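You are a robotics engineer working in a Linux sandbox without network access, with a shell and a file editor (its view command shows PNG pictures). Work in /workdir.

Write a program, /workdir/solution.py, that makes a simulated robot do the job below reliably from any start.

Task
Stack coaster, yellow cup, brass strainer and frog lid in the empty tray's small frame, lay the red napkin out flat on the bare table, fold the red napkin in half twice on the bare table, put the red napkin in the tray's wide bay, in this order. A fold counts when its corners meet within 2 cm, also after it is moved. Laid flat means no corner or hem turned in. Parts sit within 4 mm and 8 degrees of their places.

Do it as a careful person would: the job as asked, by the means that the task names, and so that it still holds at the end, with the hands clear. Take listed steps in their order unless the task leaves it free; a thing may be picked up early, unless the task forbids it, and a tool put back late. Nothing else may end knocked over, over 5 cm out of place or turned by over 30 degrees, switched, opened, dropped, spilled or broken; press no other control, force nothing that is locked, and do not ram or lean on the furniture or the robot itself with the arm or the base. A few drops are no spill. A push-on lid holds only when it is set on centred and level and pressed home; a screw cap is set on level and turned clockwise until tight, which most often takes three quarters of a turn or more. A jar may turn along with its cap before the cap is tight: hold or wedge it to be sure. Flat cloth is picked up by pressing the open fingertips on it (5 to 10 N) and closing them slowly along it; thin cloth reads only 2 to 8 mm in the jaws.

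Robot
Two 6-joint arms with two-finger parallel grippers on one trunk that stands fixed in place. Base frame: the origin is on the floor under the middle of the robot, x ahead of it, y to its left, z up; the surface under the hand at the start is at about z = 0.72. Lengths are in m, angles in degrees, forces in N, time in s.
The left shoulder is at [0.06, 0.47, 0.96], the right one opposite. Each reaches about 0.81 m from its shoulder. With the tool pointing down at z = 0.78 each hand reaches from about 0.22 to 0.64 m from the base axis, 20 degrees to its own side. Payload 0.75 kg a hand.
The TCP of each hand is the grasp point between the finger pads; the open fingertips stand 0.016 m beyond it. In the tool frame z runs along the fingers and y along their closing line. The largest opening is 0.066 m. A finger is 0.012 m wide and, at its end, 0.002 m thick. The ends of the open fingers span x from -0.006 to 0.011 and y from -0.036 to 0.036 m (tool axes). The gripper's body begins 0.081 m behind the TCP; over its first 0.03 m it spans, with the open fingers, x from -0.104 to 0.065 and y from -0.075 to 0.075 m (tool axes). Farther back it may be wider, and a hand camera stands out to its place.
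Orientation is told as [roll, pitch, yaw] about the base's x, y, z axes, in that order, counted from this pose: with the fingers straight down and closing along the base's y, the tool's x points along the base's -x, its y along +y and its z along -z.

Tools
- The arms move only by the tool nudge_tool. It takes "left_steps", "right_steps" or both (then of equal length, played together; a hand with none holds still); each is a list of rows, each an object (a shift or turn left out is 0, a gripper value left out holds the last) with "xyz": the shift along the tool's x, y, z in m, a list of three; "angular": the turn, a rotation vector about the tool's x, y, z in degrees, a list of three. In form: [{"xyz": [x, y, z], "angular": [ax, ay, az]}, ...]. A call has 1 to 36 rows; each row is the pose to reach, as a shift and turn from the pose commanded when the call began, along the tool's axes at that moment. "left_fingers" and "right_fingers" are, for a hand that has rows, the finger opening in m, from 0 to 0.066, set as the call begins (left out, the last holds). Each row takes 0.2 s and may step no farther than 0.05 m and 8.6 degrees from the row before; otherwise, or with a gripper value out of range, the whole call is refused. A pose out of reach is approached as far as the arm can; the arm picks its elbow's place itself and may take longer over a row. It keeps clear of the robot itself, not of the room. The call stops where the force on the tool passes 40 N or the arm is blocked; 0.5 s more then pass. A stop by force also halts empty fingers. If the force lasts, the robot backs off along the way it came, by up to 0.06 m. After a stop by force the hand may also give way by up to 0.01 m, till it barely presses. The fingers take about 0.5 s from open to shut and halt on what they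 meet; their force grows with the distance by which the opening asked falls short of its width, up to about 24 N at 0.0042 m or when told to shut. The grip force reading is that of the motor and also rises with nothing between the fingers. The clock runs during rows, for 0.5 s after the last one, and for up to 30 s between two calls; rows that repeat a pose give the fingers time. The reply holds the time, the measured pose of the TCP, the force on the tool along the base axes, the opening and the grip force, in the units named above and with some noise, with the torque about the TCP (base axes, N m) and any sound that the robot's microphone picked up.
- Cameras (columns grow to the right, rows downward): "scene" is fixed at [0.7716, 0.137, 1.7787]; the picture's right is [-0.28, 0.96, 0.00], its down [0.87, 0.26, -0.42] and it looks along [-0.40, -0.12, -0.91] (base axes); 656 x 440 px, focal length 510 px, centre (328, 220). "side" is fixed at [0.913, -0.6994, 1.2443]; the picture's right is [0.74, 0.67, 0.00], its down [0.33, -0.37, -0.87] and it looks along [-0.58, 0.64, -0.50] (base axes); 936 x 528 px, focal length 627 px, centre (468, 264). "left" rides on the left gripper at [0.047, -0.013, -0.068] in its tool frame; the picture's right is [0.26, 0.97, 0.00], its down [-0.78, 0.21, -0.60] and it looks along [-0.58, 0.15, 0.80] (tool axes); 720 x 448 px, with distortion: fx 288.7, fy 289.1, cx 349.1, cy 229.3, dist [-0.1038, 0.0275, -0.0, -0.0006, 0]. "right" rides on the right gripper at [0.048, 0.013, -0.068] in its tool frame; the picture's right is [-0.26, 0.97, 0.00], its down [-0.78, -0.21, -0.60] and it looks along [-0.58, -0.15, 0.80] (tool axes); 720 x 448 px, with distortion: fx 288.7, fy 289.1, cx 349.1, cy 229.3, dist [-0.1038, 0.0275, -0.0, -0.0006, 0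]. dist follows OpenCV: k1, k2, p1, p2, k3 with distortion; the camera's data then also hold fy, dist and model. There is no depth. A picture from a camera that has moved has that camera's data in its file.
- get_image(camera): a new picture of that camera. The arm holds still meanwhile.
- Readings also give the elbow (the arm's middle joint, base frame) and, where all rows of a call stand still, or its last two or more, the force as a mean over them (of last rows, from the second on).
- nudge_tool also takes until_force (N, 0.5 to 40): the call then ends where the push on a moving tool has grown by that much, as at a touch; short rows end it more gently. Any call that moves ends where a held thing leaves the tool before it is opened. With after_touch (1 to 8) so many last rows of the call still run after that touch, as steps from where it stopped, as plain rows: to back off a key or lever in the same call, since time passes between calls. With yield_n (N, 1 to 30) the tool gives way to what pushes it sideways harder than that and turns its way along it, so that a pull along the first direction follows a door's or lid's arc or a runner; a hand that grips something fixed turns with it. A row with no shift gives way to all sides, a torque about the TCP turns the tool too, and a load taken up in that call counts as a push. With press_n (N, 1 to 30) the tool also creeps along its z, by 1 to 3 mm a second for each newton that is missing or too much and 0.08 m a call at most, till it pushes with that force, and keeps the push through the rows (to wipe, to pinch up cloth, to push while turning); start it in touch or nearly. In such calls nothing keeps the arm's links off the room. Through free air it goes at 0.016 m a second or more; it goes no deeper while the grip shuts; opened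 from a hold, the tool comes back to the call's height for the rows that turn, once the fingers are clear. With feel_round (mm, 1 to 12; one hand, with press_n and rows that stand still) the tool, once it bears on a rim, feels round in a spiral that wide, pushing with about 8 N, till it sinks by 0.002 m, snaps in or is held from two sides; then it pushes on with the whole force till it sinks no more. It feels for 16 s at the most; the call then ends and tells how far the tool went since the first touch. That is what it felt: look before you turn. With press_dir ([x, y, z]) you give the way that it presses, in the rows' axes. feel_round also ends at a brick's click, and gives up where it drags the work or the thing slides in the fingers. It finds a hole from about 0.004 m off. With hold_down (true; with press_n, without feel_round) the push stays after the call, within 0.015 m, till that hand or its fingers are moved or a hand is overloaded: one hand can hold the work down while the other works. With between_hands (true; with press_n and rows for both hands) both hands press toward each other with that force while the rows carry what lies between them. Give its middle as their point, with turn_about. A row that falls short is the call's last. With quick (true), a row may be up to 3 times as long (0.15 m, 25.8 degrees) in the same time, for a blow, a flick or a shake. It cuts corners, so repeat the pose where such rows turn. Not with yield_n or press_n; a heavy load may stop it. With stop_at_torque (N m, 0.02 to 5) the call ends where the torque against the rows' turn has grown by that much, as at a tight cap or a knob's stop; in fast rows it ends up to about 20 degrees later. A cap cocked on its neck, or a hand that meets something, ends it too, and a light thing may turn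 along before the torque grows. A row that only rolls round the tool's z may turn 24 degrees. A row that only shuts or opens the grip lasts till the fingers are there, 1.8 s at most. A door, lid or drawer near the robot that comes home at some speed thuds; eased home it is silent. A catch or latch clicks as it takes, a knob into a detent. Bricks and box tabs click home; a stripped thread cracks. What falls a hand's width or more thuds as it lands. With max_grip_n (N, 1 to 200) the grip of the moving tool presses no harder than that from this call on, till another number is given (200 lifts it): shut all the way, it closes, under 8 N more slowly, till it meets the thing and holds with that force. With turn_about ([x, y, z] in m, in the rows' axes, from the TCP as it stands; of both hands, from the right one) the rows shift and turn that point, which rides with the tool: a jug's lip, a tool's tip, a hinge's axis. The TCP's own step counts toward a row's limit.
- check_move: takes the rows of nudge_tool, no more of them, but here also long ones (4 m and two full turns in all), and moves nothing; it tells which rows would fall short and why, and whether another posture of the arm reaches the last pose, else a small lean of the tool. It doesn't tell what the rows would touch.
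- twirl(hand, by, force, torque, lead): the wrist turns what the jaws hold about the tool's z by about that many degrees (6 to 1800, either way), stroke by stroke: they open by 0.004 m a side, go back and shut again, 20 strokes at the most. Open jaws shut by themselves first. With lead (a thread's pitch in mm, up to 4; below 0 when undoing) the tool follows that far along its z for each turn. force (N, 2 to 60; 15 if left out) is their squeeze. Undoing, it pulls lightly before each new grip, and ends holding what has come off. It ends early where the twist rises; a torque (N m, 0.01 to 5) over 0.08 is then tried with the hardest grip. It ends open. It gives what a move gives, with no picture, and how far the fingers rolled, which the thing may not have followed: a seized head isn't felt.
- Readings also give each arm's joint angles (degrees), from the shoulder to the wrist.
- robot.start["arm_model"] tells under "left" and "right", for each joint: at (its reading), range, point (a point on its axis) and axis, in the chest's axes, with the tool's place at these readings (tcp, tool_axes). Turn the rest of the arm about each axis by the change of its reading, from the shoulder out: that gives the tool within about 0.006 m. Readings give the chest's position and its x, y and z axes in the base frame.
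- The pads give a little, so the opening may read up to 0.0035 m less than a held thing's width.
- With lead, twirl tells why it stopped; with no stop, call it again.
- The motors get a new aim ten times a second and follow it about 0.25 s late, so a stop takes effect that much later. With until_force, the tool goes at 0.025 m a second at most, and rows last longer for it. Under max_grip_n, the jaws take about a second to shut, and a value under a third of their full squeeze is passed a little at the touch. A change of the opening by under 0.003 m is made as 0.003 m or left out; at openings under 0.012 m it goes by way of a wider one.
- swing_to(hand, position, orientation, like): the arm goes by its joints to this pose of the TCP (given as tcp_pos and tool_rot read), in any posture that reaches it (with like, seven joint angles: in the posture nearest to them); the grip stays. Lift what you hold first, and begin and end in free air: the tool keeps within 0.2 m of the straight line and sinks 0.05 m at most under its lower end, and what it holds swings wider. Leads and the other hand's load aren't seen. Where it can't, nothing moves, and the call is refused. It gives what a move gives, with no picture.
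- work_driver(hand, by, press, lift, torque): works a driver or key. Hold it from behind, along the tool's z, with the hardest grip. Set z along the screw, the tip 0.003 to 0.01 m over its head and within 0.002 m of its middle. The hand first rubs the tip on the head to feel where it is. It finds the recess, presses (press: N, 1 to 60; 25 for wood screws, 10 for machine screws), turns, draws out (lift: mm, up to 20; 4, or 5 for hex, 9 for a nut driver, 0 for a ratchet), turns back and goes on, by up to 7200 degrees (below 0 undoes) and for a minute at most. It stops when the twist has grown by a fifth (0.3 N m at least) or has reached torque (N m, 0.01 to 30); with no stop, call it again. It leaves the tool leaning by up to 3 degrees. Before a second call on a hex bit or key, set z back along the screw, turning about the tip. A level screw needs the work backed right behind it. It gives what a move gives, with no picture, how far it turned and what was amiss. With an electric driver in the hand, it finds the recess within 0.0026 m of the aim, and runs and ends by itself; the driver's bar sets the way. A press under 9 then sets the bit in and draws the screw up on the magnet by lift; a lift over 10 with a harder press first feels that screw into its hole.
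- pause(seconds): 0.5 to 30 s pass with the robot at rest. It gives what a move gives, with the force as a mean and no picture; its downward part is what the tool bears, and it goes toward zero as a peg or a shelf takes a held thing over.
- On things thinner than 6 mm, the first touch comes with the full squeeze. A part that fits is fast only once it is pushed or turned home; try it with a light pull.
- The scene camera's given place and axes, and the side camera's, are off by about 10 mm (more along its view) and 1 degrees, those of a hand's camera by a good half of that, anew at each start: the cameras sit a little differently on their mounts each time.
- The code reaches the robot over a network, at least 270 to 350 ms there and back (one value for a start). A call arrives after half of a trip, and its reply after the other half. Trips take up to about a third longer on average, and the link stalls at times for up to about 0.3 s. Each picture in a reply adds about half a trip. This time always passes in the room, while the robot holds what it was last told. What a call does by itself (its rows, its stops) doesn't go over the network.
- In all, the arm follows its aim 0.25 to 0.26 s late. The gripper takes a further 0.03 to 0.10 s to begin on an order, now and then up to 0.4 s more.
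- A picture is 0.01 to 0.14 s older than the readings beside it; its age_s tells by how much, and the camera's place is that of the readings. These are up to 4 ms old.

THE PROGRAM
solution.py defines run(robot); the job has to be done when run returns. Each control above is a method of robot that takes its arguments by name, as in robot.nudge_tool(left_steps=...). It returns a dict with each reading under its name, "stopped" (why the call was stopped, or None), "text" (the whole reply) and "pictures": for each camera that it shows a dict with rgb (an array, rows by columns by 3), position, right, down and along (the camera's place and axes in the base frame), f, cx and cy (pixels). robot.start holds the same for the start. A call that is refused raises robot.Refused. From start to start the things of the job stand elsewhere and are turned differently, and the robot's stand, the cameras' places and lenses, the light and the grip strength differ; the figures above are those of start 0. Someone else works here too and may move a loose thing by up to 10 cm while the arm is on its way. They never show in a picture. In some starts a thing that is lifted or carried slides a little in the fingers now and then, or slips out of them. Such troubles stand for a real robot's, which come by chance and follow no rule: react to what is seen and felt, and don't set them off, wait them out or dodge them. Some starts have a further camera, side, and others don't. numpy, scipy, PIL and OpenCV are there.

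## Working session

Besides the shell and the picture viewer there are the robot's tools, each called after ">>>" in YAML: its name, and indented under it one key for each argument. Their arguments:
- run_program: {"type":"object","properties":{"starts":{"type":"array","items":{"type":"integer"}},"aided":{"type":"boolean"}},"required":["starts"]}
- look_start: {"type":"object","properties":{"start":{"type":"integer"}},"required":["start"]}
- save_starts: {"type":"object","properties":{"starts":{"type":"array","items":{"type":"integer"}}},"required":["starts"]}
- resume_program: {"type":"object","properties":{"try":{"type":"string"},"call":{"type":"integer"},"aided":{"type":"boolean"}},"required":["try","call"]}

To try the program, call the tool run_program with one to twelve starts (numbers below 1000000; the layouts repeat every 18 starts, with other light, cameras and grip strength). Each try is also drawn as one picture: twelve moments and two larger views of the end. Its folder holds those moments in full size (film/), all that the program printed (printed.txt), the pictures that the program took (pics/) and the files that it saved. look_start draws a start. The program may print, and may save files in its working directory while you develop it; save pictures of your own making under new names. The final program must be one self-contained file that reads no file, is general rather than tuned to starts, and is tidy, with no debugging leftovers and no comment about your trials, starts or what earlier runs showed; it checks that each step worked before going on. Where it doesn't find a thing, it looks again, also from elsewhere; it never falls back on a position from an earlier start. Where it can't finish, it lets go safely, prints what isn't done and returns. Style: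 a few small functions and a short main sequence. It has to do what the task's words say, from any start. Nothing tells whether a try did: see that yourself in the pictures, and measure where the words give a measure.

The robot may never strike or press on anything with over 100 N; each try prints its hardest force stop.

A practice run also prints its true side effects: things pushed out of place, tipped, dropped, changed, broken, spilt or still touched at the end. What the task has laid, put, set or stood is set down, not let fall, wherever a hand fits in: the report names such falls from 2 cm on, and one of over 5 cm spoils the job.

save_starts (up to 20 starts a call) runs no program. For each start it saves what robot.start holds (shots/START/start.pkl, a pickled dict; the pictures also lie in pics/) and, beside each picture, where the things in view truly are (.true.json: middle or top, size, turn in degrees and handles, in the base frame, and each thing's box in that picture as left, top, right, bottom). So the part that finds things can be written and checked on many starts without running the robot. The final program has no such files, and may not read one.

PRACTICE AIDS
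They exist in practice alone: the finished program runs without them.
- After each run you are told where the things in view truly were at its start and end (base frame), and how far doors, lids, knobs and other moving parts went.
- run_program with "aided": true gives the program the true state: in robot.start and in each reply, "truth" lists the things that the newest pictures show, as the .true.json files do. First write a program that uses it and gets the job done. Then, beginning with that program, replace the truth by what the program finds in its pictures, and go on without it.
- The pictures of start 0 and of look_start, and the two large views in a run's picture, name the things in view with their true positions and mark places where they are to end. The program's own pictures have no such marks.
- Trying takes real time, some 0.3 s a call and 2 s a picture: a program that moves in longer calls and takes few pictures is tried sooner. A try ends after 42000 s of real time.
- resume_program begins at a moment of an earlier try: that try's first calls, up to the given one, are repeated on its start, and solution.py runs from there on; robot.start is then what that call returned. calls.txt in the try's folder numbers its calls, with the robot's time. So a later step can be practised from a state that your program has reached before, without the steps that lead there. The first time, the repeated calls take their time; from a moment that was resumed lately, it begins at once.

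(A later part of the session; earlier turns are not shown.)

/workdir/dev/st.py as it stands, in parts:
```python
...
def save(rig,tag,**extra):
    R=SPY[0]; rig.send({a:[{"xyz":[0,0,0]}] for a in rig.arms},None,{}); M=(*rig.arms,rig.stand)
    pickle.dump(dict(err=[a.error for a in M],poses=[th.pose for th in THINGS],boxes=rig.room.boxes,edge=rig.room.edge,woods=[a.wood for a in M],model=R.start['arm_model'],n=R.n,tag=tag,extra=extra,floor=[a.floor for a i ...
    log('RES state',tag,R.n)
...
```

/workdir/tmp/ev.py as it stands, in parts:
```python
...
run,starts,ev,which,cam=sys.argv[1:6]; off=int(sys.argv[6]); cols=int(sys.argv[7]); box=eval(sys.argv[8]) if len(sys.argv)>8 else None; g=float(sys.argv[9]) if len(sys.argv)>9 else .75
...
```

View /workdir/tmp/v.png

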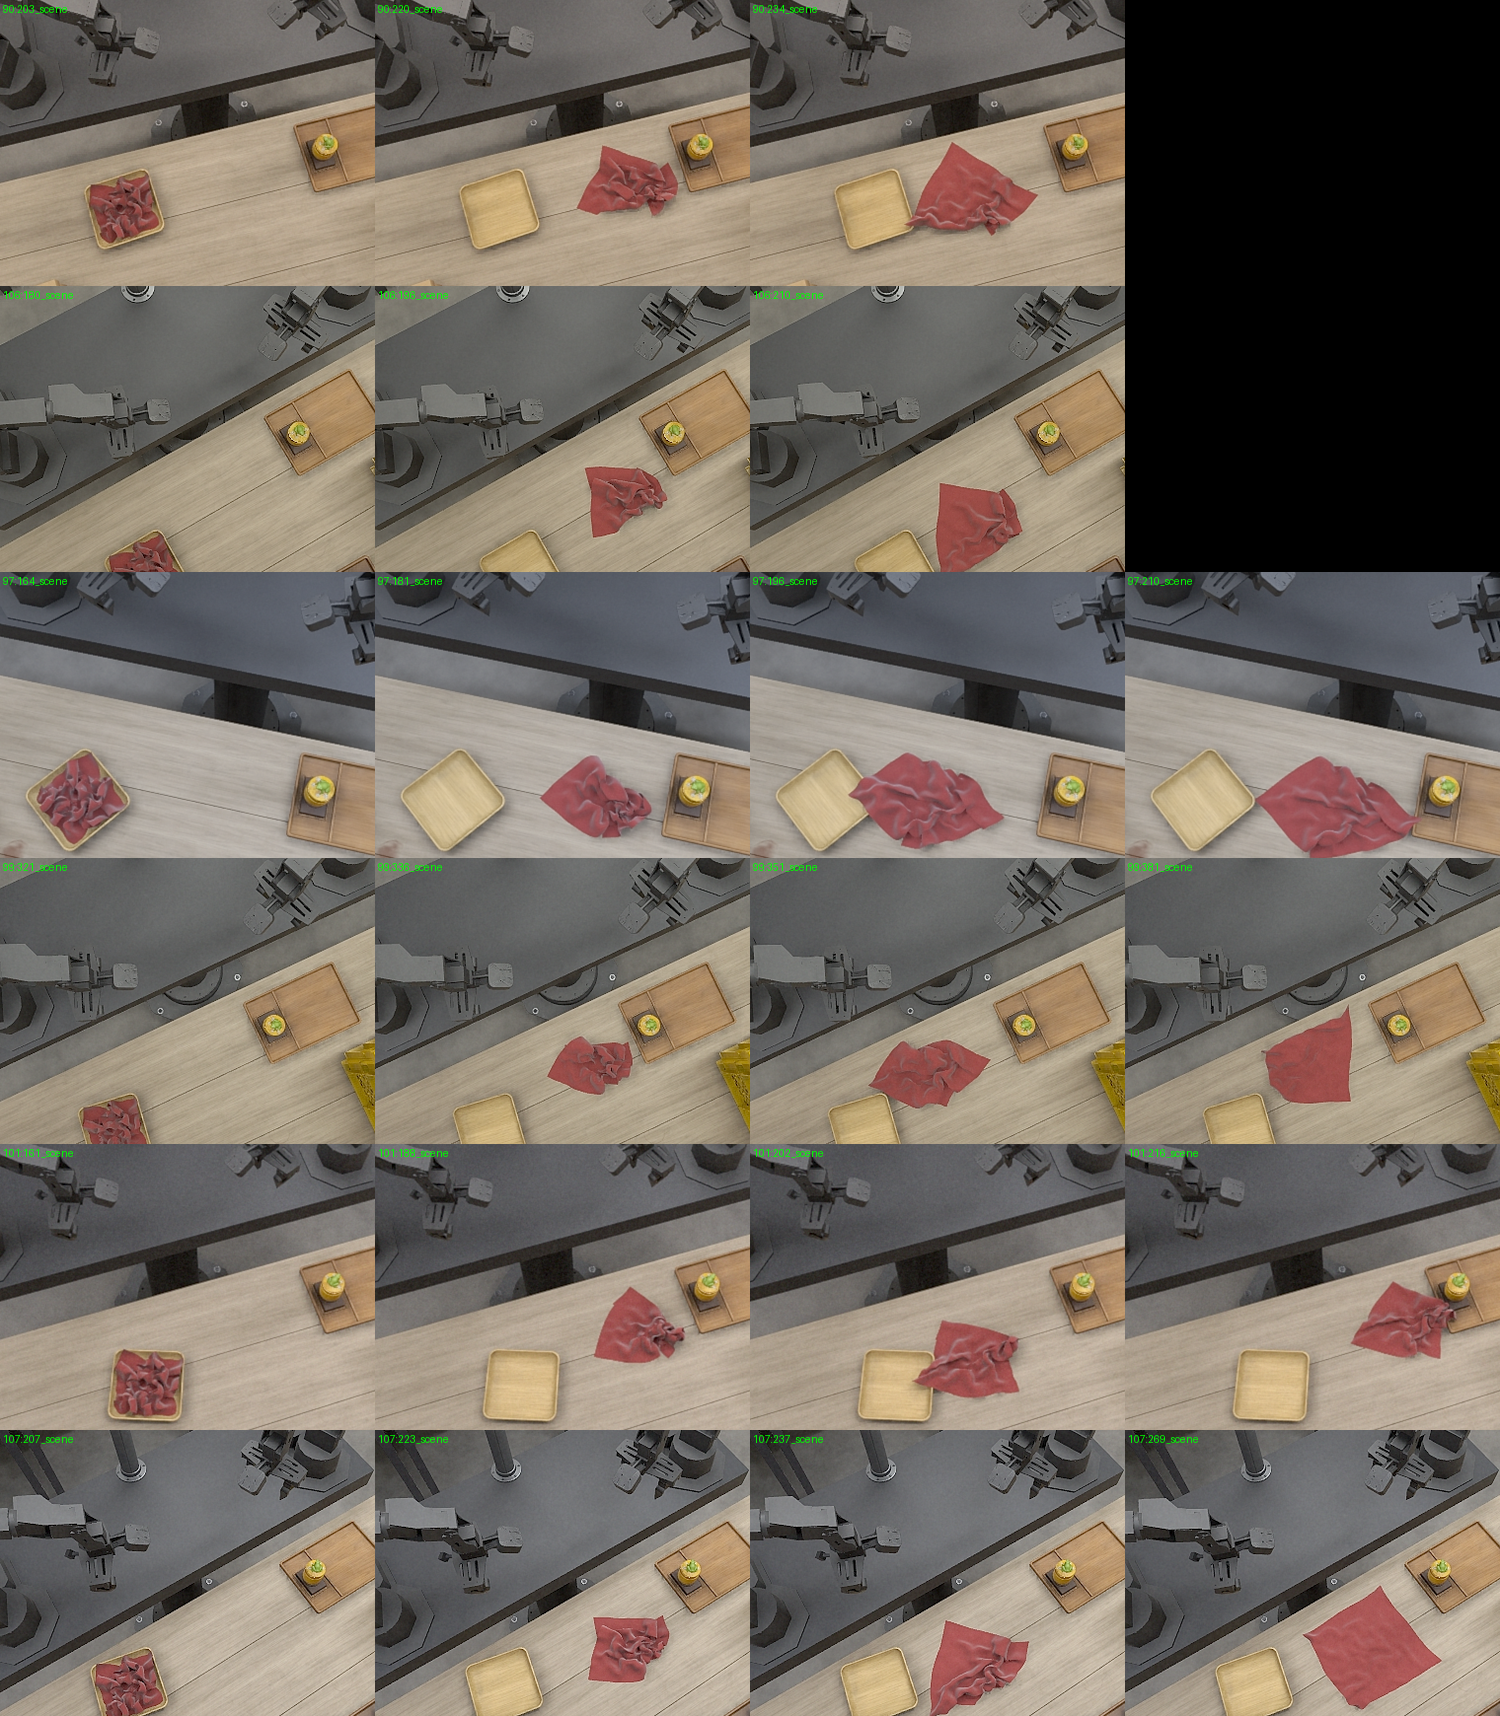

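```bash
cd /workdir; for s in 90 91 106; do echo == $s; awk '/RES F1/{f=1} f{print} /RES F2/{exit}' runs/204_start$s/dev.txt | grep ^RES | grep -v overview | cut -c5-260 | tail -21; done; ls runs/204_start90/pics | grep -c side; ls runs/204_start91/pics | grep -c side; ls runs/204_start106/pics | grep -c side; ls runs/204_start103/pics | grep -c side
```

```text
== 90
F1 True T-B left [-6, -12, 11] right [3, -1, 5]
state t1 255
end 1 [459, -92] 92 [[273, -7, 1], [261, -1, 12], [-3, -2, 7], [-2, 1, 2]]
 crease [-6, 141]
 pinched 0.0022 hd-88 t43>-38 [11, 119, 8] moved [[3, -9, -1], [5, -11, 0]]
 sight ([-6, -11], [[4, 1, 6], [8, 2, 1]])
 slide hd-24 t59>97 [96, 49, -36] [-6, 110, 16] [[-5, 3, 4], [-2, 5, 1]]
 slide hd-24 t59>97 [99, 47, -34] [24, 111, 4] [[-5, 5, 5], [-2, 7, 1]]
 slide hd1 t57>97 [82, 50, -31] [25, 17, 3] [[3, -1, 26], [5, 1, 19]]
 taken True [0.0018, 0.0019] [[-12, 3, -32], [-13, -1, -27]] [26, 17, 113, 17]
 sight ([-12, -12], [[3, -1, 1], [16, 4, 12]])
 far [460, 11] c [[-4, -1, 1], [-16, 7, 13], [-82, 16, 128], [-85, 15, 122]] tips [[-68, 119, 97], [-72, 22, 95]] ['hd8 t32>-34', 'hd0 t27>68'] [0.0014, 0.0019]
 sight False
 far [460, 11] c [[-3, -1, 1], [-16, 7, 12], [-39, 14, 80], [-42, 12, 75]] tips [[-37, 117, 55], [-35, 19, 45]] ['hd38 t32>-36', 'hd0 t18>57'] [0.0014, 0.0019]
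 sight ([6, 2], [[-4, -3, 1], [9, 5, 12]])
 far [459, 5] c [[5, -3, 1], [-9, 4, 8], [-31, 14, 62], [-35, 13, 57]] tips [[-28, 119, 29], [-30, 20, 27]] ['hd55 t32>-34', 'hd0 t14>46'] [0.0016, 0.0019]
 off [460, 2] [[3, 8, 1], [-3, -8, 7], [-6, -34, 63], [-5, -38, 59]] tip [-12, -32, 28]
 off [459, 2] [[4, 7, 1], [-4, -7, 7], [-5, -41, 60], [-6, -44, 54]] tip [-11, -33, 28]
 off [459, 2] [[4, 7, 1], [-4, -7, 7], [-2, 11, 56], [-7, 3, 49]] tip [-9, 6, 33]
F2 True 3D 36 xy 22 [[-3, 14, 1], [-10, 0, 2], [8, -6, 30], [3, -8, 22]]
== 91
 slide hd-23 t54>106 [80, 52, -24] [23, 110, 5] [[-5, 6, 4], [0, 11, 3]]
 slide hd-2 t50>108 [63, 59, -19] [25, 16, 4] [[6, 4, 33], [12, 7, 28]]
 taken True [0.0019, 0.0017] [[26, 8, -32], [17, 0, -28]] [26, 16, 113, 19]
end 1 [449, -112] 92 [[277, -2, 1], [268, -3, 5], [-5, -2, 5], [-1, 0, 3]]
 crease [-7, 135]
 pinched 0.0017 hd-88 t37>-35 [12, 111, 9] moved [[5, -11, 0], [5, -11, 0]]
 sight ([-3, -17], [[3, 4, 5], [7, 6, 3]])
 slide hd-19 t51>110 [70, 55, -20] [-7, 111, 18] [[-1, 3, 6], [2, 5, 3]]
 slide hd-19 t51>112 [71, 55, -18] [24, 112, 5] [[-2, 3, 5], [2, 5, 2]]
 slide hd1 t47>112 [56, 61, -14] [25, 18, 3] [[6, 0, 28], [11, 1, 24]]
 taken True [0.0017, 0.0019] [[-7, 1, -36], [-8, 0, -29]] [27, 18, 111, 19]
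 sight ([-5, -22], [[-5, 3, 1], [4, 2, 5]])
 far [461, -1] c [[12, 8, 1], [4, 6, 5], [-88, 17, 129], [-85, 16, 124]] tips [[-71, 120, 95], [-72, 20, 95]] ['hd8 t32>-35', 'hd-0 t27>67'] [0.0017, 0.0019]
 sight ([-9, 1], [[-3, 7, 1], [5, 5, 5]])
 far [460, 8] c [[4, 7, 1], [-5, 4, 5], [-46, 17, 82], [-44, 15, 76]] tips [[-40, 121, 56], [-36, 19, 45]] ['hd38 t32>-36', 'hd0 t18>56'] [0.0017, 0.0019]
 sight ([-1, 2], [[-3, 5, 1], [6, 2, 5]])
 far [457, 9] c [[3, 5, 1], [-6, 2, 5], [-39, 15, 67], [-38, 13, 61]] tips [[-32, 120, 28], [-32, 17, 29]] ['hd55 t32>-35', 'hd0 t14>45'] [0.0014, 0.0019]
 off [454, 8] [[-2, 5, 1], [2, -4, 5], [-12, -36, 67], [-10, -36, 61]] tip [-13, -30, 29]
 off [454, 8] [[-2, 5, 1], [2, -4, 6], [-6, -26, 50], [1, -22, 37]] tip [-13, -30, 29]
 off [454, 8] [[-2, 5, 1], [2, -4, 1], [-2, 20, 1], [6, 3, 4]] tip [-12, 8, 32]
F2 True 3D 25 xy 25 [[-3, -1, 1], [1, -10, 1], [-3, 14, 1], [5, -3, 4]]
== 106
F1 True T-B left [-2, -7, 7] right [6, -1, 1]
state t1 236
end 1 [446, -202] 87 [[278, 0, 3], [271, 1, 10], [1, -7, 5], [2, -1, 4]]
 crease [-13, 134]
 pinched 0.0019 hd-92 t46>-57 [6, 112, 6] moved [[7, -12, 1], [7, -12, 1]]
 sight ([1, -15], [[6, -3, 6], [7, 3, 4]])
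 slide hd-27 t54>93 [91, 51, -39] [-8, 106, 16] [[-2, -2, 5], [-1, 3, 4]]
 slide hd-26 t54>95 [93, 50, -36] [24, 108, 5] [[-4, 0, 5], [-3, 5, 4]]
 slide hd-3 t53>93 [80, 51, -37] [24, 17, 0] [[7, -2, 30], [8, 0, 25]]
 taken True [0.0019, 0.0019] [[2, 5, -34], [-4, 5, -30]] [25, 17, 110, 19]
 sight ([-8, -24], [[-3, 0, 3], [3, 2, 10]])
 far [479, 11] c [[7, 1, 3], [0, 3, 11], [-78, 24, 128], [-78, 21, 126]] tips [[-73, 119, 105], [-70, 16, 96]] ['hd8 t32>-35', 'hd0 t27>67'] [0.0019, 0.0019]
 sight ([30, -37], [])
 far [516, -19] c [[56, 42, 3], [50, 43, 11], [-37, 24, 82], [-37, 20, 80]] tips [[-40, 119, 53], [-35, 16, 48]] ['hd38 t32>-36', 'hd0 t19>56'] [0.0019, 0.0019]
 sight False
 far [516, -19] c [[57, 42, 3], [51, 43, 11], [-28, 25, 62], [-28, 21, 61]] tips [[-32, 120, 29], [-30, 17, 29]] ['hd55 t32>-35', 'hd-0 t14>45'] [0.0019, 0.0019]
 off [473, 35] [[1, 3, 3], [-1, -2, 11], [17, -84, 63], [22, -84, 61]] tip [26, -84, 28]
 off [473, 35] [[1, 3, 3], [-1, -3, 11], [26, -90, 49], [29, -86, 45]] tip [27, -84, 28]
 off [473, 35] [[1, 3, 4], [-1, -2, 11], [27, -33, 44], [33, -40, 23]] tip [27, -45, 32]
F2 True 3D 53 xy 53 [[-17, 13, 3], [-17, 8, 11], [14, 3, 7], [21, -24, 3]]
72
110
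98
104
```

```bash
cd /workdir; python3 - <<'E'
import subprocess
from PIL import Image
ims=[]
for s,box in (('90','(250,100,650,380)'),('91','(250,100,650,380)')):
    for ev,w in (('far','0 1 2'),('off','1 2')):
        subprocess.run(['python3','tmp/ev.py','204',s,ev,w,'side','0','3',box,'.7']); ims.append(Image.open('tmp/v.png').copy())
W=Image.new('RGB',(1500,sum(i.size[1] for i in ims))); y=0
for i in ims: W.paste(i,(0,y)); y+=i.size[1]
W.save('tmp/v.png')
E
```

```text
(no output)
```

View /workdir/tmp/v.png

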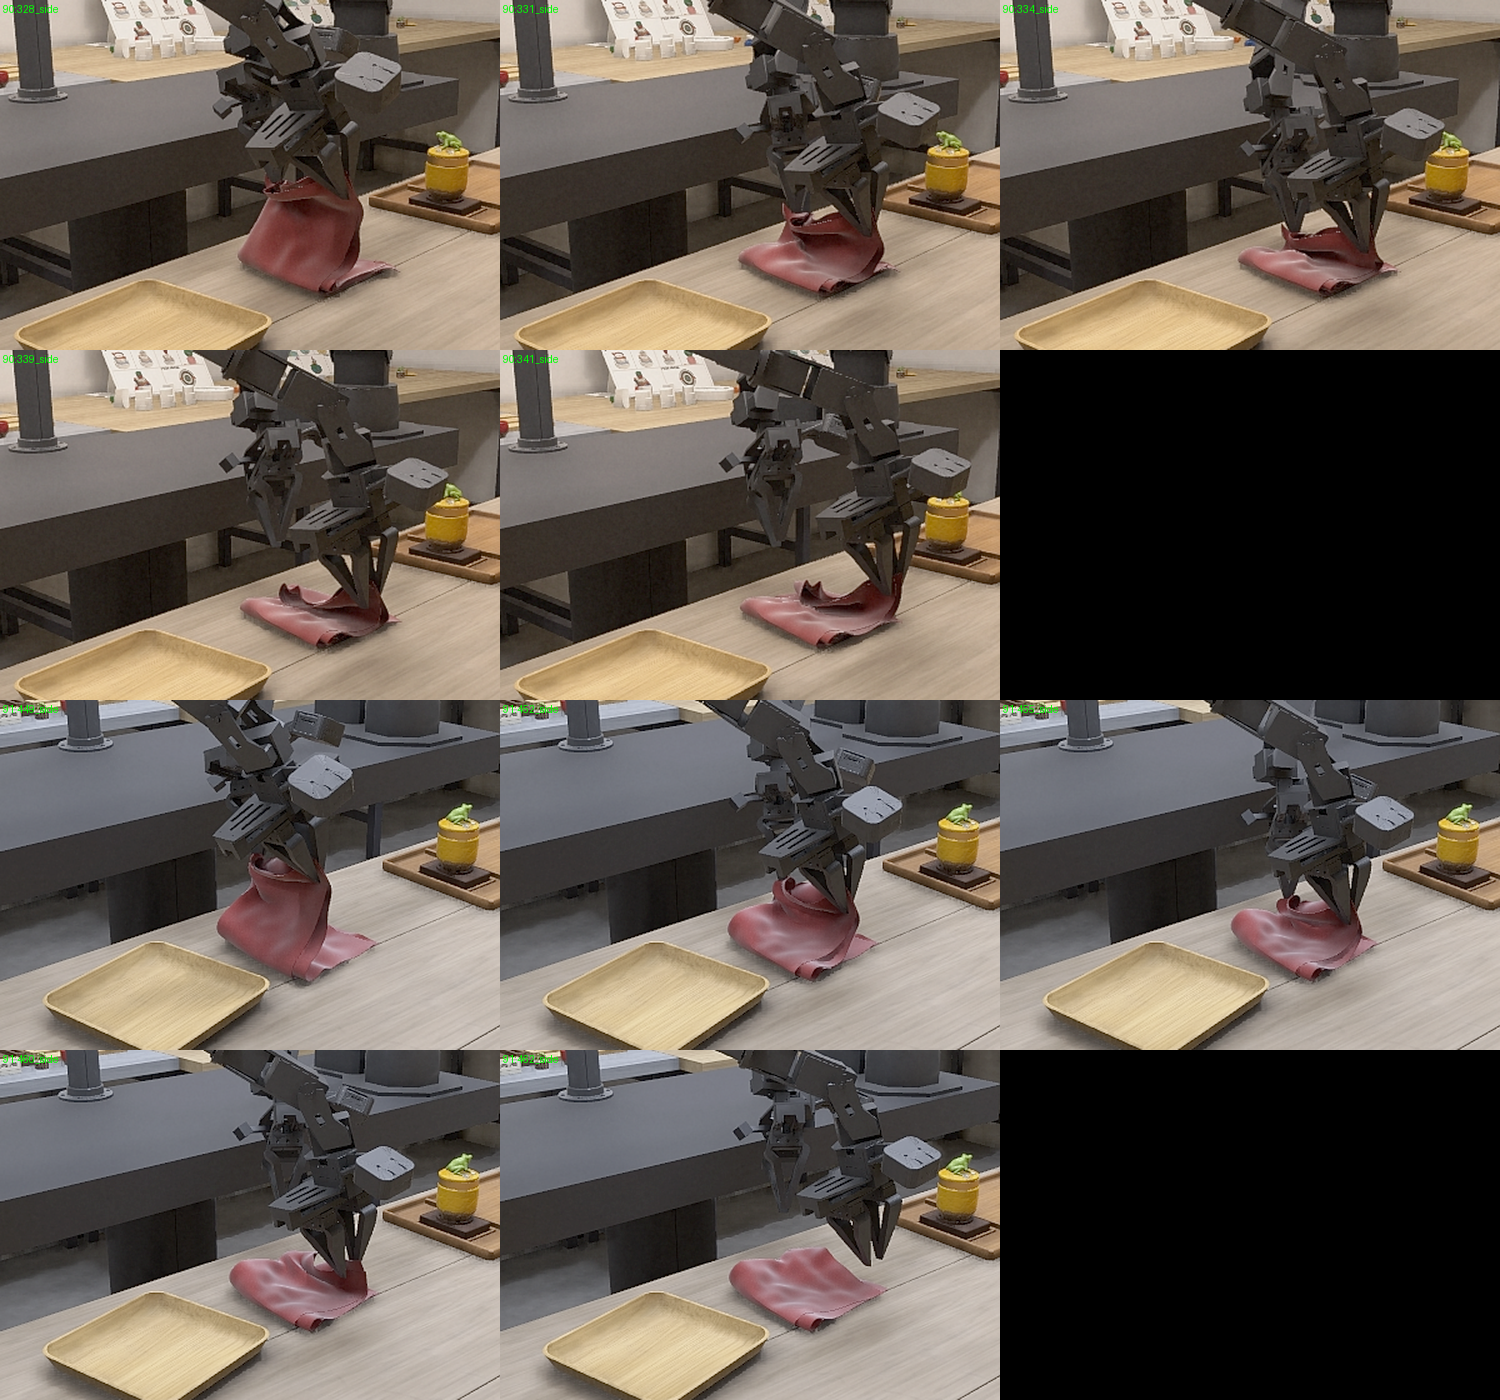

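```bash
cd /workdir; for s in 204_start90 204_start91 202_start77; do echo == $s; awk '/RES room|RES end -1/{f=1} f{print}' runs/$s/dev.txt | grep ^RES | grep -v overview | cut -c5-220 | grep -v "carry lay" | head -14;  grep STOW runs/$s/dev.txt; done; grep -H "RES F1" runs/20[34]_*/dev.txt | cut -c6-; grep -H "RES laid" runs/20[34]_*/dev.txt | cut -c6-;  grep -H "RES F2" runs/19[0-9]_*/dev.txt runs/20[0-4]_*/dev.txt | cut -c6-150
```

```text
== 204_start90
room 3D 36 xy 22 [[-3, 14, 1], [-10, 0, 2], [8, -6, 30], [3, -8, 22]] [84, -327, 14]
end -1 [465, 4] -100 [[-5, 2, 1], [10, 6, 2], [13, -12, 30], [16, -8, 22]]
 crease [13, 141]
 pinched 0.0026 hd79 t36>27 [45, 112, 8] moved [[2, -17, 0], [3, -16, 1], [33, -12, -14], [24, -16, -13]]
 sight ([-4, -23], [[2, 9, 1], [17, 15, 2], [46, -2, 9], [38, 1, 3]])
 slide hd15 t58>-106 [83, 53, -20] [-8, 116, 19] [[3, 8, 1], [18, 14, 2], [47, -3, 7], [40, 1, 2]]
 slide hd16 t59>-105 [85, 51, -18] [24, 117, 5] [[4, 5, 1], [18, 13, 2], [48, -2, 7], [41, 1, 2]]
 slide hd-9 t57>-106 [69, 59, -10] [25, 17, 2] [[8, 7, 14], [20, 15, 9], [49, 2, 20], [42, 3, 13]]
 taken True [0.003, 0.0021] [[-4, 5, -21], [2, 4, -7], [-10, 3, 13], [-9, 5, 12]] [26, 17, 118, 32]
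 carry up 0.003 hd-55 t30>-55 [-13, -396, 190] [[-4, 4, -20], [2, 2, -6], [-9, 1, 14], [-9, 3, 12]]
 off [417, 321] [[0, -3, 53], [0, 3, 38], [-6, -16, 22], [-3, -14, 24]] tip [-2, -3, 28]
 off [423, 318] [[2, 0, 53], [-2, 0, 38], [-25, -12, 22], [-16, -14, 28]] tip [-8, -1, 28]
 off [452, 305] [[10, -4, 7], [-10, 4, 10], [-43, -10, 14], [-37, -7, 11]] tip [2, 2, 31]
STOW 3D 52 xy 52 [[29, 0, 7], [10, 8, 10], [-23, -6, 14], [-17, -3, 11]] box [-42, -66] [79, 74] (0.23, 0.747)
RES STOW 3D 52 xy 52 [[29, 0, 7], [10, 8, 10], [-23, -6, 14], [-17, -3, 11]] box [-42, -66] [79, 74] (0.23, 0.747)
== 204_start91
room 3D 25 xy 25 [[-3, -1, 1], [1, -10, 1], [-3, 14, 1], [5, -3, 4]] [66, -308, 2]
end -1 [451, 24] -84 [[12, 0, 1], [21, -2, 1], [-4, -2, 1], [14, -7, 4]]
 crease [-11, 127]
 pinched 0.0038 hd-264 t37>24 [24, 97, 4] moved [[5, -10, 0], [4, -9, 1], [-1, 1, 1], [-4, 6, 0]]
 sight ([-10, -13], [[27, 1, 1], [37, 0, 2], [5, 11, 4], [22, 10, 5]])
 slide hd30 t55>-90 [101, 38, -24] [-5, 91, 17] [[28, -1, 1], [37, -1, 3], [3, 11, 5], [21, 10, 6]]
 slide hd30 t55>-90 [99, 37, -20] [22, 90, 4] [[27, -1, 1], [35, -2, 3], [0, 12, 6], [19, 11, 6]]
 slide hd7 t53>-90 [82, 39, -19] [24, 17, 4] [[31, -6, 3], [39, -2, 6], [9, 13, 23], [27, 11, 15]]
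 taken True [0.0017, 0.0026] [[-13, -3, -2], [-13, -7, 5], [13, -5, -22], [6, -3, -3]] [26, 17, 93, 35]
end -1 [447, 20] -92 [[17, -21, 1], [27, -21, 5], [-4, -1, 6], [17, -9, 4]]
 crease [-5, 120]
 pinched 0.006 hd88 t38>23 [31, 92, 3] moved [[2, -4, 0], [2, -4, 0], [1, -5, -1], [-1, -1, 0]]
 sight ([-8, -25], [[29, 0, 1], [39, 1, 5], [7, 20, 3], [27, 20, 5]])
 slide hd22 t58>-109 [80, 56, -12] [-7, 97, 18] [[29, 1, 1], [38, 4, 5], [6, 21, 3], [26, 22, 4]]
RES STOW 3D 240 xy 240 [[99, -46, 7], [83, -34, 9], [-110, 73, 6], [-74, 5, 1]] box [-144, -71] [63, 70] (0.31, 0.772)
== 202_start77
end -1 [487, 32] -86 [[10, 10, 0], [4, -1, 2], [-5, 1, 1], [-3, -2, 4]]
 crease [-15, 135]
 pinched 0.0027 hd-267 t41>12 [21, 105, 4] moved [[5, -11, 0], [6, -11, 0], [6, -12, 0], [6, -10, 0]]
 sight ([-1, -12], [[15, 12, 0], [12, 1, 1], [4, 4, 1], [7, 3, 3]])
 slide hd3 t59>-104 [79, 56, -22] [-4, 60, 11] [[13, 12, 1], [11, 1, 1], [3, 3, 1], [6, 2, 3]]
 slide hd3 t58>-104 [77, 55, -17] [23, 63, 5] [[12, 13, 1], [10, 3, 1], [2, 5, 1], [6, 4, 4]]
 slide hd4 t58>-104 [71, 60, -7] [24, 16, 5] [[19, 8, 11], [16, 0, 15], [9, 2, 18], [13, 2, 19]]
 taken True [0.0031, 0.0027] [[-1, 2, -10], [-5, 2, -17], [0, 0, -24], [0, 0, -23]] [25, 16, 101, 36]
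 carry up 0.0029 hd-42 t30>-40 [15, -496, 190] [[-3, 0, -10], [-5, -1, -16], [1, -1, -23], [0, -3, -20]]
 off [418, 418] [[1, 0, 42], [-1, 0, 49], [1, 8, 53], [-1, 8, 52]] tip [-2, 1, 29]
 off [425, 417] [[1, 1, 43], [-1, -1, 49], [3, 6, 53], [2, 6, 52]] tip [-8, 3, 29]
 off [455, 403] [[-1, 1, 7], [1, -1, 8], [1, 6, 8], [-3, 8, 12]] tip [3, 8, 30]
STOW 3D 9 xy 8 [[-1, -3, 7], [2, -4, 8], [2, 2, 8], [-3, 4, 12]] box [-74, -76] [71, 75] (0.28, 0.746)
RES STOW 3D 9 xy 8 [[-1, -3, 7], [2, -4, 8], [2, 2, 8], [-3, 4, 12]] box [-74, -76] [71, 75] (0.28, 0.746)
203_start79/dev.txt:RES F1 True T-B left [-5, 14, 8] right [10, 13, 4]
203_start80/dev.txt:RES F1 True T-B left [-1, -7, 5] right [3, -7, 3]
203_start82/dev.txt:RES F1 True T-B left [3, 12, 5] right [5, 13, 9]
203_start86/dev.txt:RES F1 True T-B left [2, 10, 6] right [2, 7, 2]
203_start88/dev.txt:RES F1 True T-B left [9, -11, 9] right [0, -4, 4]
204_start103/dev.txt:RES F1 True T-B left [1, -23, 5] right [-20, -20, -6]
204_start105/dev.txt:RES F1 False T-B left [219, -26, -3] right [259, -33, 3]
204_start106/dev.txt:RES F1 True T-B left [-2, -7, 7] right [6, -1, 1]
204_start111/dev.txt:RES F1 True T-B left [-1, -17, 9] right [-10, -15, 2]
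204_start90/dev.txt:RES F1 True T-B left [-6, -12, 11] right [3, -1, 5]
204_start91/dev.txt:RES F1 True T-B left [1, -9, 4] right [6, -4, 2]
204_start92/dev.txt:RES F1 False T-B left [36, -31, 2] right [-9, -31, 3]
203_start79/dev.txt:RES laid [1, 2, 3, 0] [274, 255, 267, 276] [372, 386] [9, 19, 6, 4] (0.92, 0.74)
203_start80/dev.txt:RES laid [0, 1, 2, 3] [271, 266, 269, 277] [389, 376] [9, 1, 7, 2] (0.94, 0.732)
203_start82/dev.txt:RES laid [1, 2, 3, 0] [264, 265, 273, 273] [371, 389] [3, 8, 4, 5] (0.93, 0.737)
203_start86/dev.txt:RES laid [1, 2, 3, 0] [274, 264, 269, 275] [378, 388] [3, 2, 2, 4] (0.95, 0.732)
203_start88/dev.txt:RES laid [0, 1, 2, 3] [265, 256, 266, 272] [378, 369] [19, 1, 7, 3] (0.93, 0.739)
203_start89/dev.txt:RES laid [1, 2, 3, 0] [274, 276, 259, 266] [371, 388] [3, 1, 27, 5] (0.94, 0.751)
204_start103/dev.txt:RES laid [0, 1, 2, 3] [264, 263, 272, 273] [385, 372] [15, 2, 2, 1] (0.93, 0.735)
204_start105/dev.txt:RES laid [0, 1, 2, 3] [268, 265, 266, 275] [391, 368] [11, 1, 5, 5] (0.94, 0.733)
204_start106/dev.txt:RES laid [0, 1, 2, 3] [268, 269, 275, 275] [387, 382] [9, 4, 4, 3] (0.96, 0.735)
204_start111/dev.txt:RES laid [0, 1, 2, 3] [262, 262, 269, 271] [383, 369] [16, 3, 7, 3] (0.92, 0.736)
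204_start90/dev.txt:RES laid [0, 1, 2, 3] [265, 264, 275, 274] [384, 378] [16, 6, 5, 6] (0.96, 0.736)
204_start91/dev.txt:RES laid [0, 1, 2, 3] [265, 267, 276, 276] [388, 378] [15, 5, 3, 3] (0.96, 0.735)
204_start92/dev.txt:RES laid [0, 1, 2, 3] [259, 255, 275, 273] [378, 371] [23, 2, 8, 3] (0.92, 0.743)
190_start77/dev.txt:RES F2 [[4, -6, 2], [-4, 5, 1], [3, -6, 3], [-9, -11, 6]] 17 (0.28, 0.742)
193_start77/dev.txt:RES F2 False 3D 44 xy 44 [[-23, -10, 1], [-13, -5, 1], [16, 10, 1], [19, 5, 1]]
194_start77/dev.txt:RES F2 False 3D 50 xy 50 [[-24, 10, 1], [-15, 16, 8], [20, -14, 1], [21, -11, 2]]
195_start77/dev.txt:RES F2 True 3D 29 xy 29 [[-16, -1, 1], [-5, 3, 1], [10, -1, 1], [13, -3, 1]]
196_start77/dev.txt:RES F2 True 3D 15 xy 15 [[-5, 4, 1], [6, 6, 2], [-2, -1, 3], [2, -8, 3]]
201_start77/dev.txt:RES F2 True 3D 17 xy 17 [[-8, -8, 0], [4, -3, 2], [1, 6, 1], [4, 4, 4]]
203_start82/dev.txt:RES F2 False 3D 282 xy 282 [[-3, 129, 1], [1, 141, 6], [4, -128, 10], [-2, -141, 1]]
203_start86/dev.txt:RES F2 True 3D 76 xy 72 [[11, 23, 1], [15, 33, 7], [0, -30, 5], [-27, -26, 32]]
203_start88/dev.txt:RES F2 False 3D 174 xy 174 [[5, 55, 1], [23, 38, 1], [38, 12, 35], [-66, -104, 6]]
204_start103/dev.txt:RES F2 True 3D 41 xy 40 [[4, 7, 1], [2, -17, 4], [-14, 20, 12], [7, -11, 5]]
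204_start106/dev.txt:RES F2 True 3D 53 xy 53 [[-17, 13, 3], [-17, 8, 11], [14, 3, 7], [21, -24, 3]]
204_start90/dev.txt:RES F2 True 3D 36 xy 22 [[-3, 14, 1], [-10, 0, 2], [8, -6, 30], [3, -8, 22]]
204_start91/dev.txt:RES F2 True 3D 25 xy 25 [[-3, -1, 1], [1, -10, 1], [-3, 14, 1], [5, -3, 4]]
```

```bash
cd /workdir; for s in 203_start79 203_start80 203_start82 203_start86 203_start88 204_start90 204_start91 204_start106 204_start92 204_start103 204_start111 204_start105; do echo == $s; grep -E "^RES +(grips|before|tilts|pinch |drawn)" runs/$s/dev.txt | cut -c5-150 | head -6 | tr '\n' ' ' | sed 's/  */ /g'; echo; done
```

```text
== 203_start79
 grips [-15 15] [0, 247] before [-137, 136, -133, 134] tilts [0.1, -0.0, -0.0, 0.1, 0.1] [-0.4, -0.1, -0.1, -0.1, 0.3] pinch [6.6, 2.0] hand [-1, 1] moved [12, -15, 16, -29] now [-124, 122, -118, 104] drawn l [14] drawn r [1, 29] 
== 203_start80
 grips [15 15] [0, 249] before [-135, 136, -137, 131] tilts [0.2, 0.2, 0.2, 0.1, 0.1] [-0.4, 0.2, -0.2, -0.3, -0.2] pinch [6.8, 5.8] hand [-1, 1] moved [17, -19, 8, -13] now [-117, 118, -130, 117] drawn l [18] drawn r [9, 13] 
== 203_start82
 grips [ 0 15] [0, 249] before [-132, 131, -139, 134] tilts [0.4, 0.1, 0.4, 0.4, 0.8] [-0.3, -0.1, -0.1, -0.2, -0.1] pinch [1.7, 1.7] hand [-3, 0] moved [5, -14, 15, -15] now [-124, 120, -123, 119] drawn l [10] drawn r [16] 
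== 203_start86
 grips [15 15] [0, 249] before [-137, 136, -135, 134] tilts [0.4, 0.1, 0.2, 0.2, 0.1] [-0.2, -0.1, -0.1, -0.3, -0.4] pinch [8.0, 5.7] hand [0, -1] moved [15, -15, 12, -17] now [-122, 122, -123, 117] drawn l [14, 14] drawn r [13, 16] 
== 203_start88
 grips [15 15] [0, 247] before [-131, 133, -132, 134] tilts [0.3, -0.2, 0.1, 0.0, -0.3] [0.2, -0.3, -0.4, -0.5, -0.6] pinch [2.2, 1.8] hand [1, 0] moved [10, -13, 11, -28] now [-122, 119, -121, 106] drawn l [9, 16] drawn r [11, 28] 
== 204_start90
 grips [15 15] [0, 252] before [-132, 133, -138, 137] tilts [0.5, 0.2, 0.3, 0.2, 0.5] [-0.9, 0.0, -0.1, -0.3, -0.1] pinch [1.8, 6.4] hand [0, 1] moved [12, -17, 16, -14] now [-120, 116, -123, 122] drawn l [16] drawn r [16] 
== 204_start91
 grips [ 5 15] [0, 249] before [-133, 132, -141, 135] tilts [0.4, 0.2, 0.3, 0.2, 0.1] [-0.1, 0.1, 0.0, -0.1, -0.1] pinch [7.9, 4.1] hand [-1, 0] moved [8, -15, 17, -14] now [-124, 118, -124, 121] drawn l [15] drawn r [14] 
== 204_start106
 grips [15 15] [0, 251] before [-133, 135, -133, 142] tilts [0.5, 0.2, 0.5, 0.5, 0.1] [0.1, -0.0, -0.2, -0.3, 0.1] pinch [1.5, 7.4] hand [1, 1] moved [13, -16, 15, -16] now [-121, 118, -119, 125] drawn l [10, 18] drawn r [12, 17] 
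== 204_start92
 grips [15 15] [0, 245] before [-127, 131, -140, 134] tilts [0.6, 0.0, -0.2, 0.1, -0.4] [-0.3, 0.2, 0.1, 0.1, -0.0] pinch [6.2, 0.0] hand [2, 1] moved [7, -14, -1, -14] now [-122, 115, -142, 119] drawn l [6, 15] drawn r [-4, 15] 
== 204_start103
 grips [15 15] [0, 243] before [-130, 134, -135, 136] tilts [0.2, 0.1, 0.2, 0.2, 0.1] [-0.7, 0.1, 0.0, 0.0, 0.0] pinch [1.9, 1.9] hand [0, 2] moved [9, -13, 19, -31] now [-121, 121, -118, 104] drawn l [9, 15] drawn r [16] 
== 204_start111
 grips [10 15] [0, 240] before [-132, 130, -139, 129] tilts [0.5, -0.3, -0.2, -0.3, -0.6] [-0.4, 0.2, -0.3, -0.3, -0.2] pinch [1.9, 1.9] hand [1, 1] moved [8, -15, 14, -27] now [-125, 114, -126, 101] drawn l [7, 16] drawn r [12] 
== 204_start105
 grips [15 15] [0, 247] before [-134, 133, -133, 132] tilts [0.2, -0.1, 0.1, 0.3, 0.3] [-0.6, -0.1, -0.0, -0.3, -0.4] pinch [1.7, 1.7] hand [2, 0] moved [14, -14, 9, -28] now [-123, 117, -124, 104] drawn l [17, 16] drawn r [11, 27] 
```

```bash
cd /workdir; python3 tmp/ev.py 204 '90 91 106 92 103 111 105' 'pinch ' '0' 'side' 0 3 '(250,170,650,400)' .7
```

```text
(no output)
```

View /workdir/tmp/v.png

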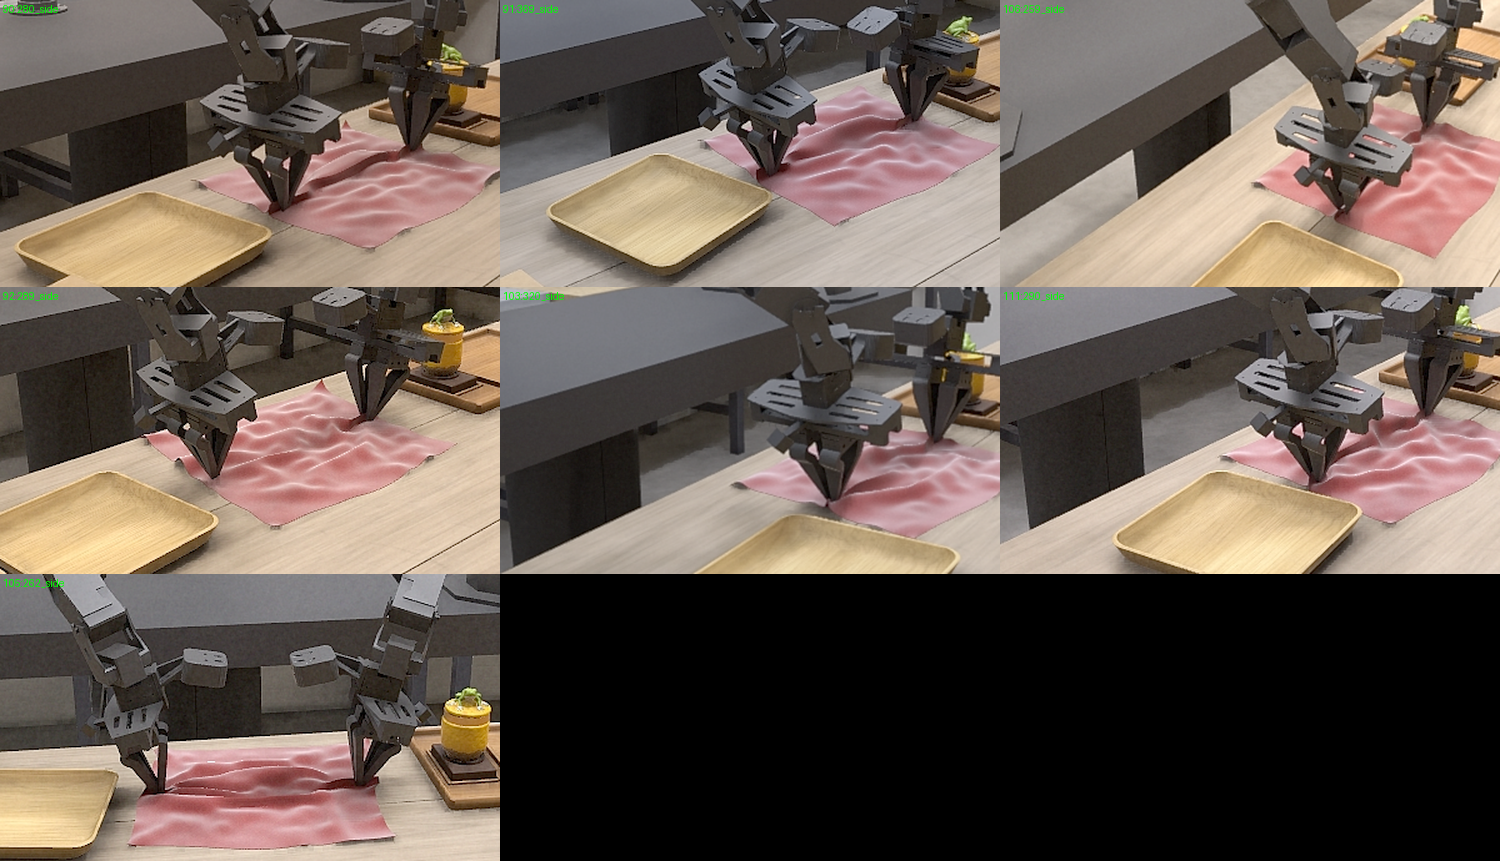

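```bash
cd /workdir; python3 tmp/ev.py 204 '90 106 91' 'sight' '1 2 3' 'right' 0 3 '(0,0,720,448)' .7
```

```text
(no output)
```

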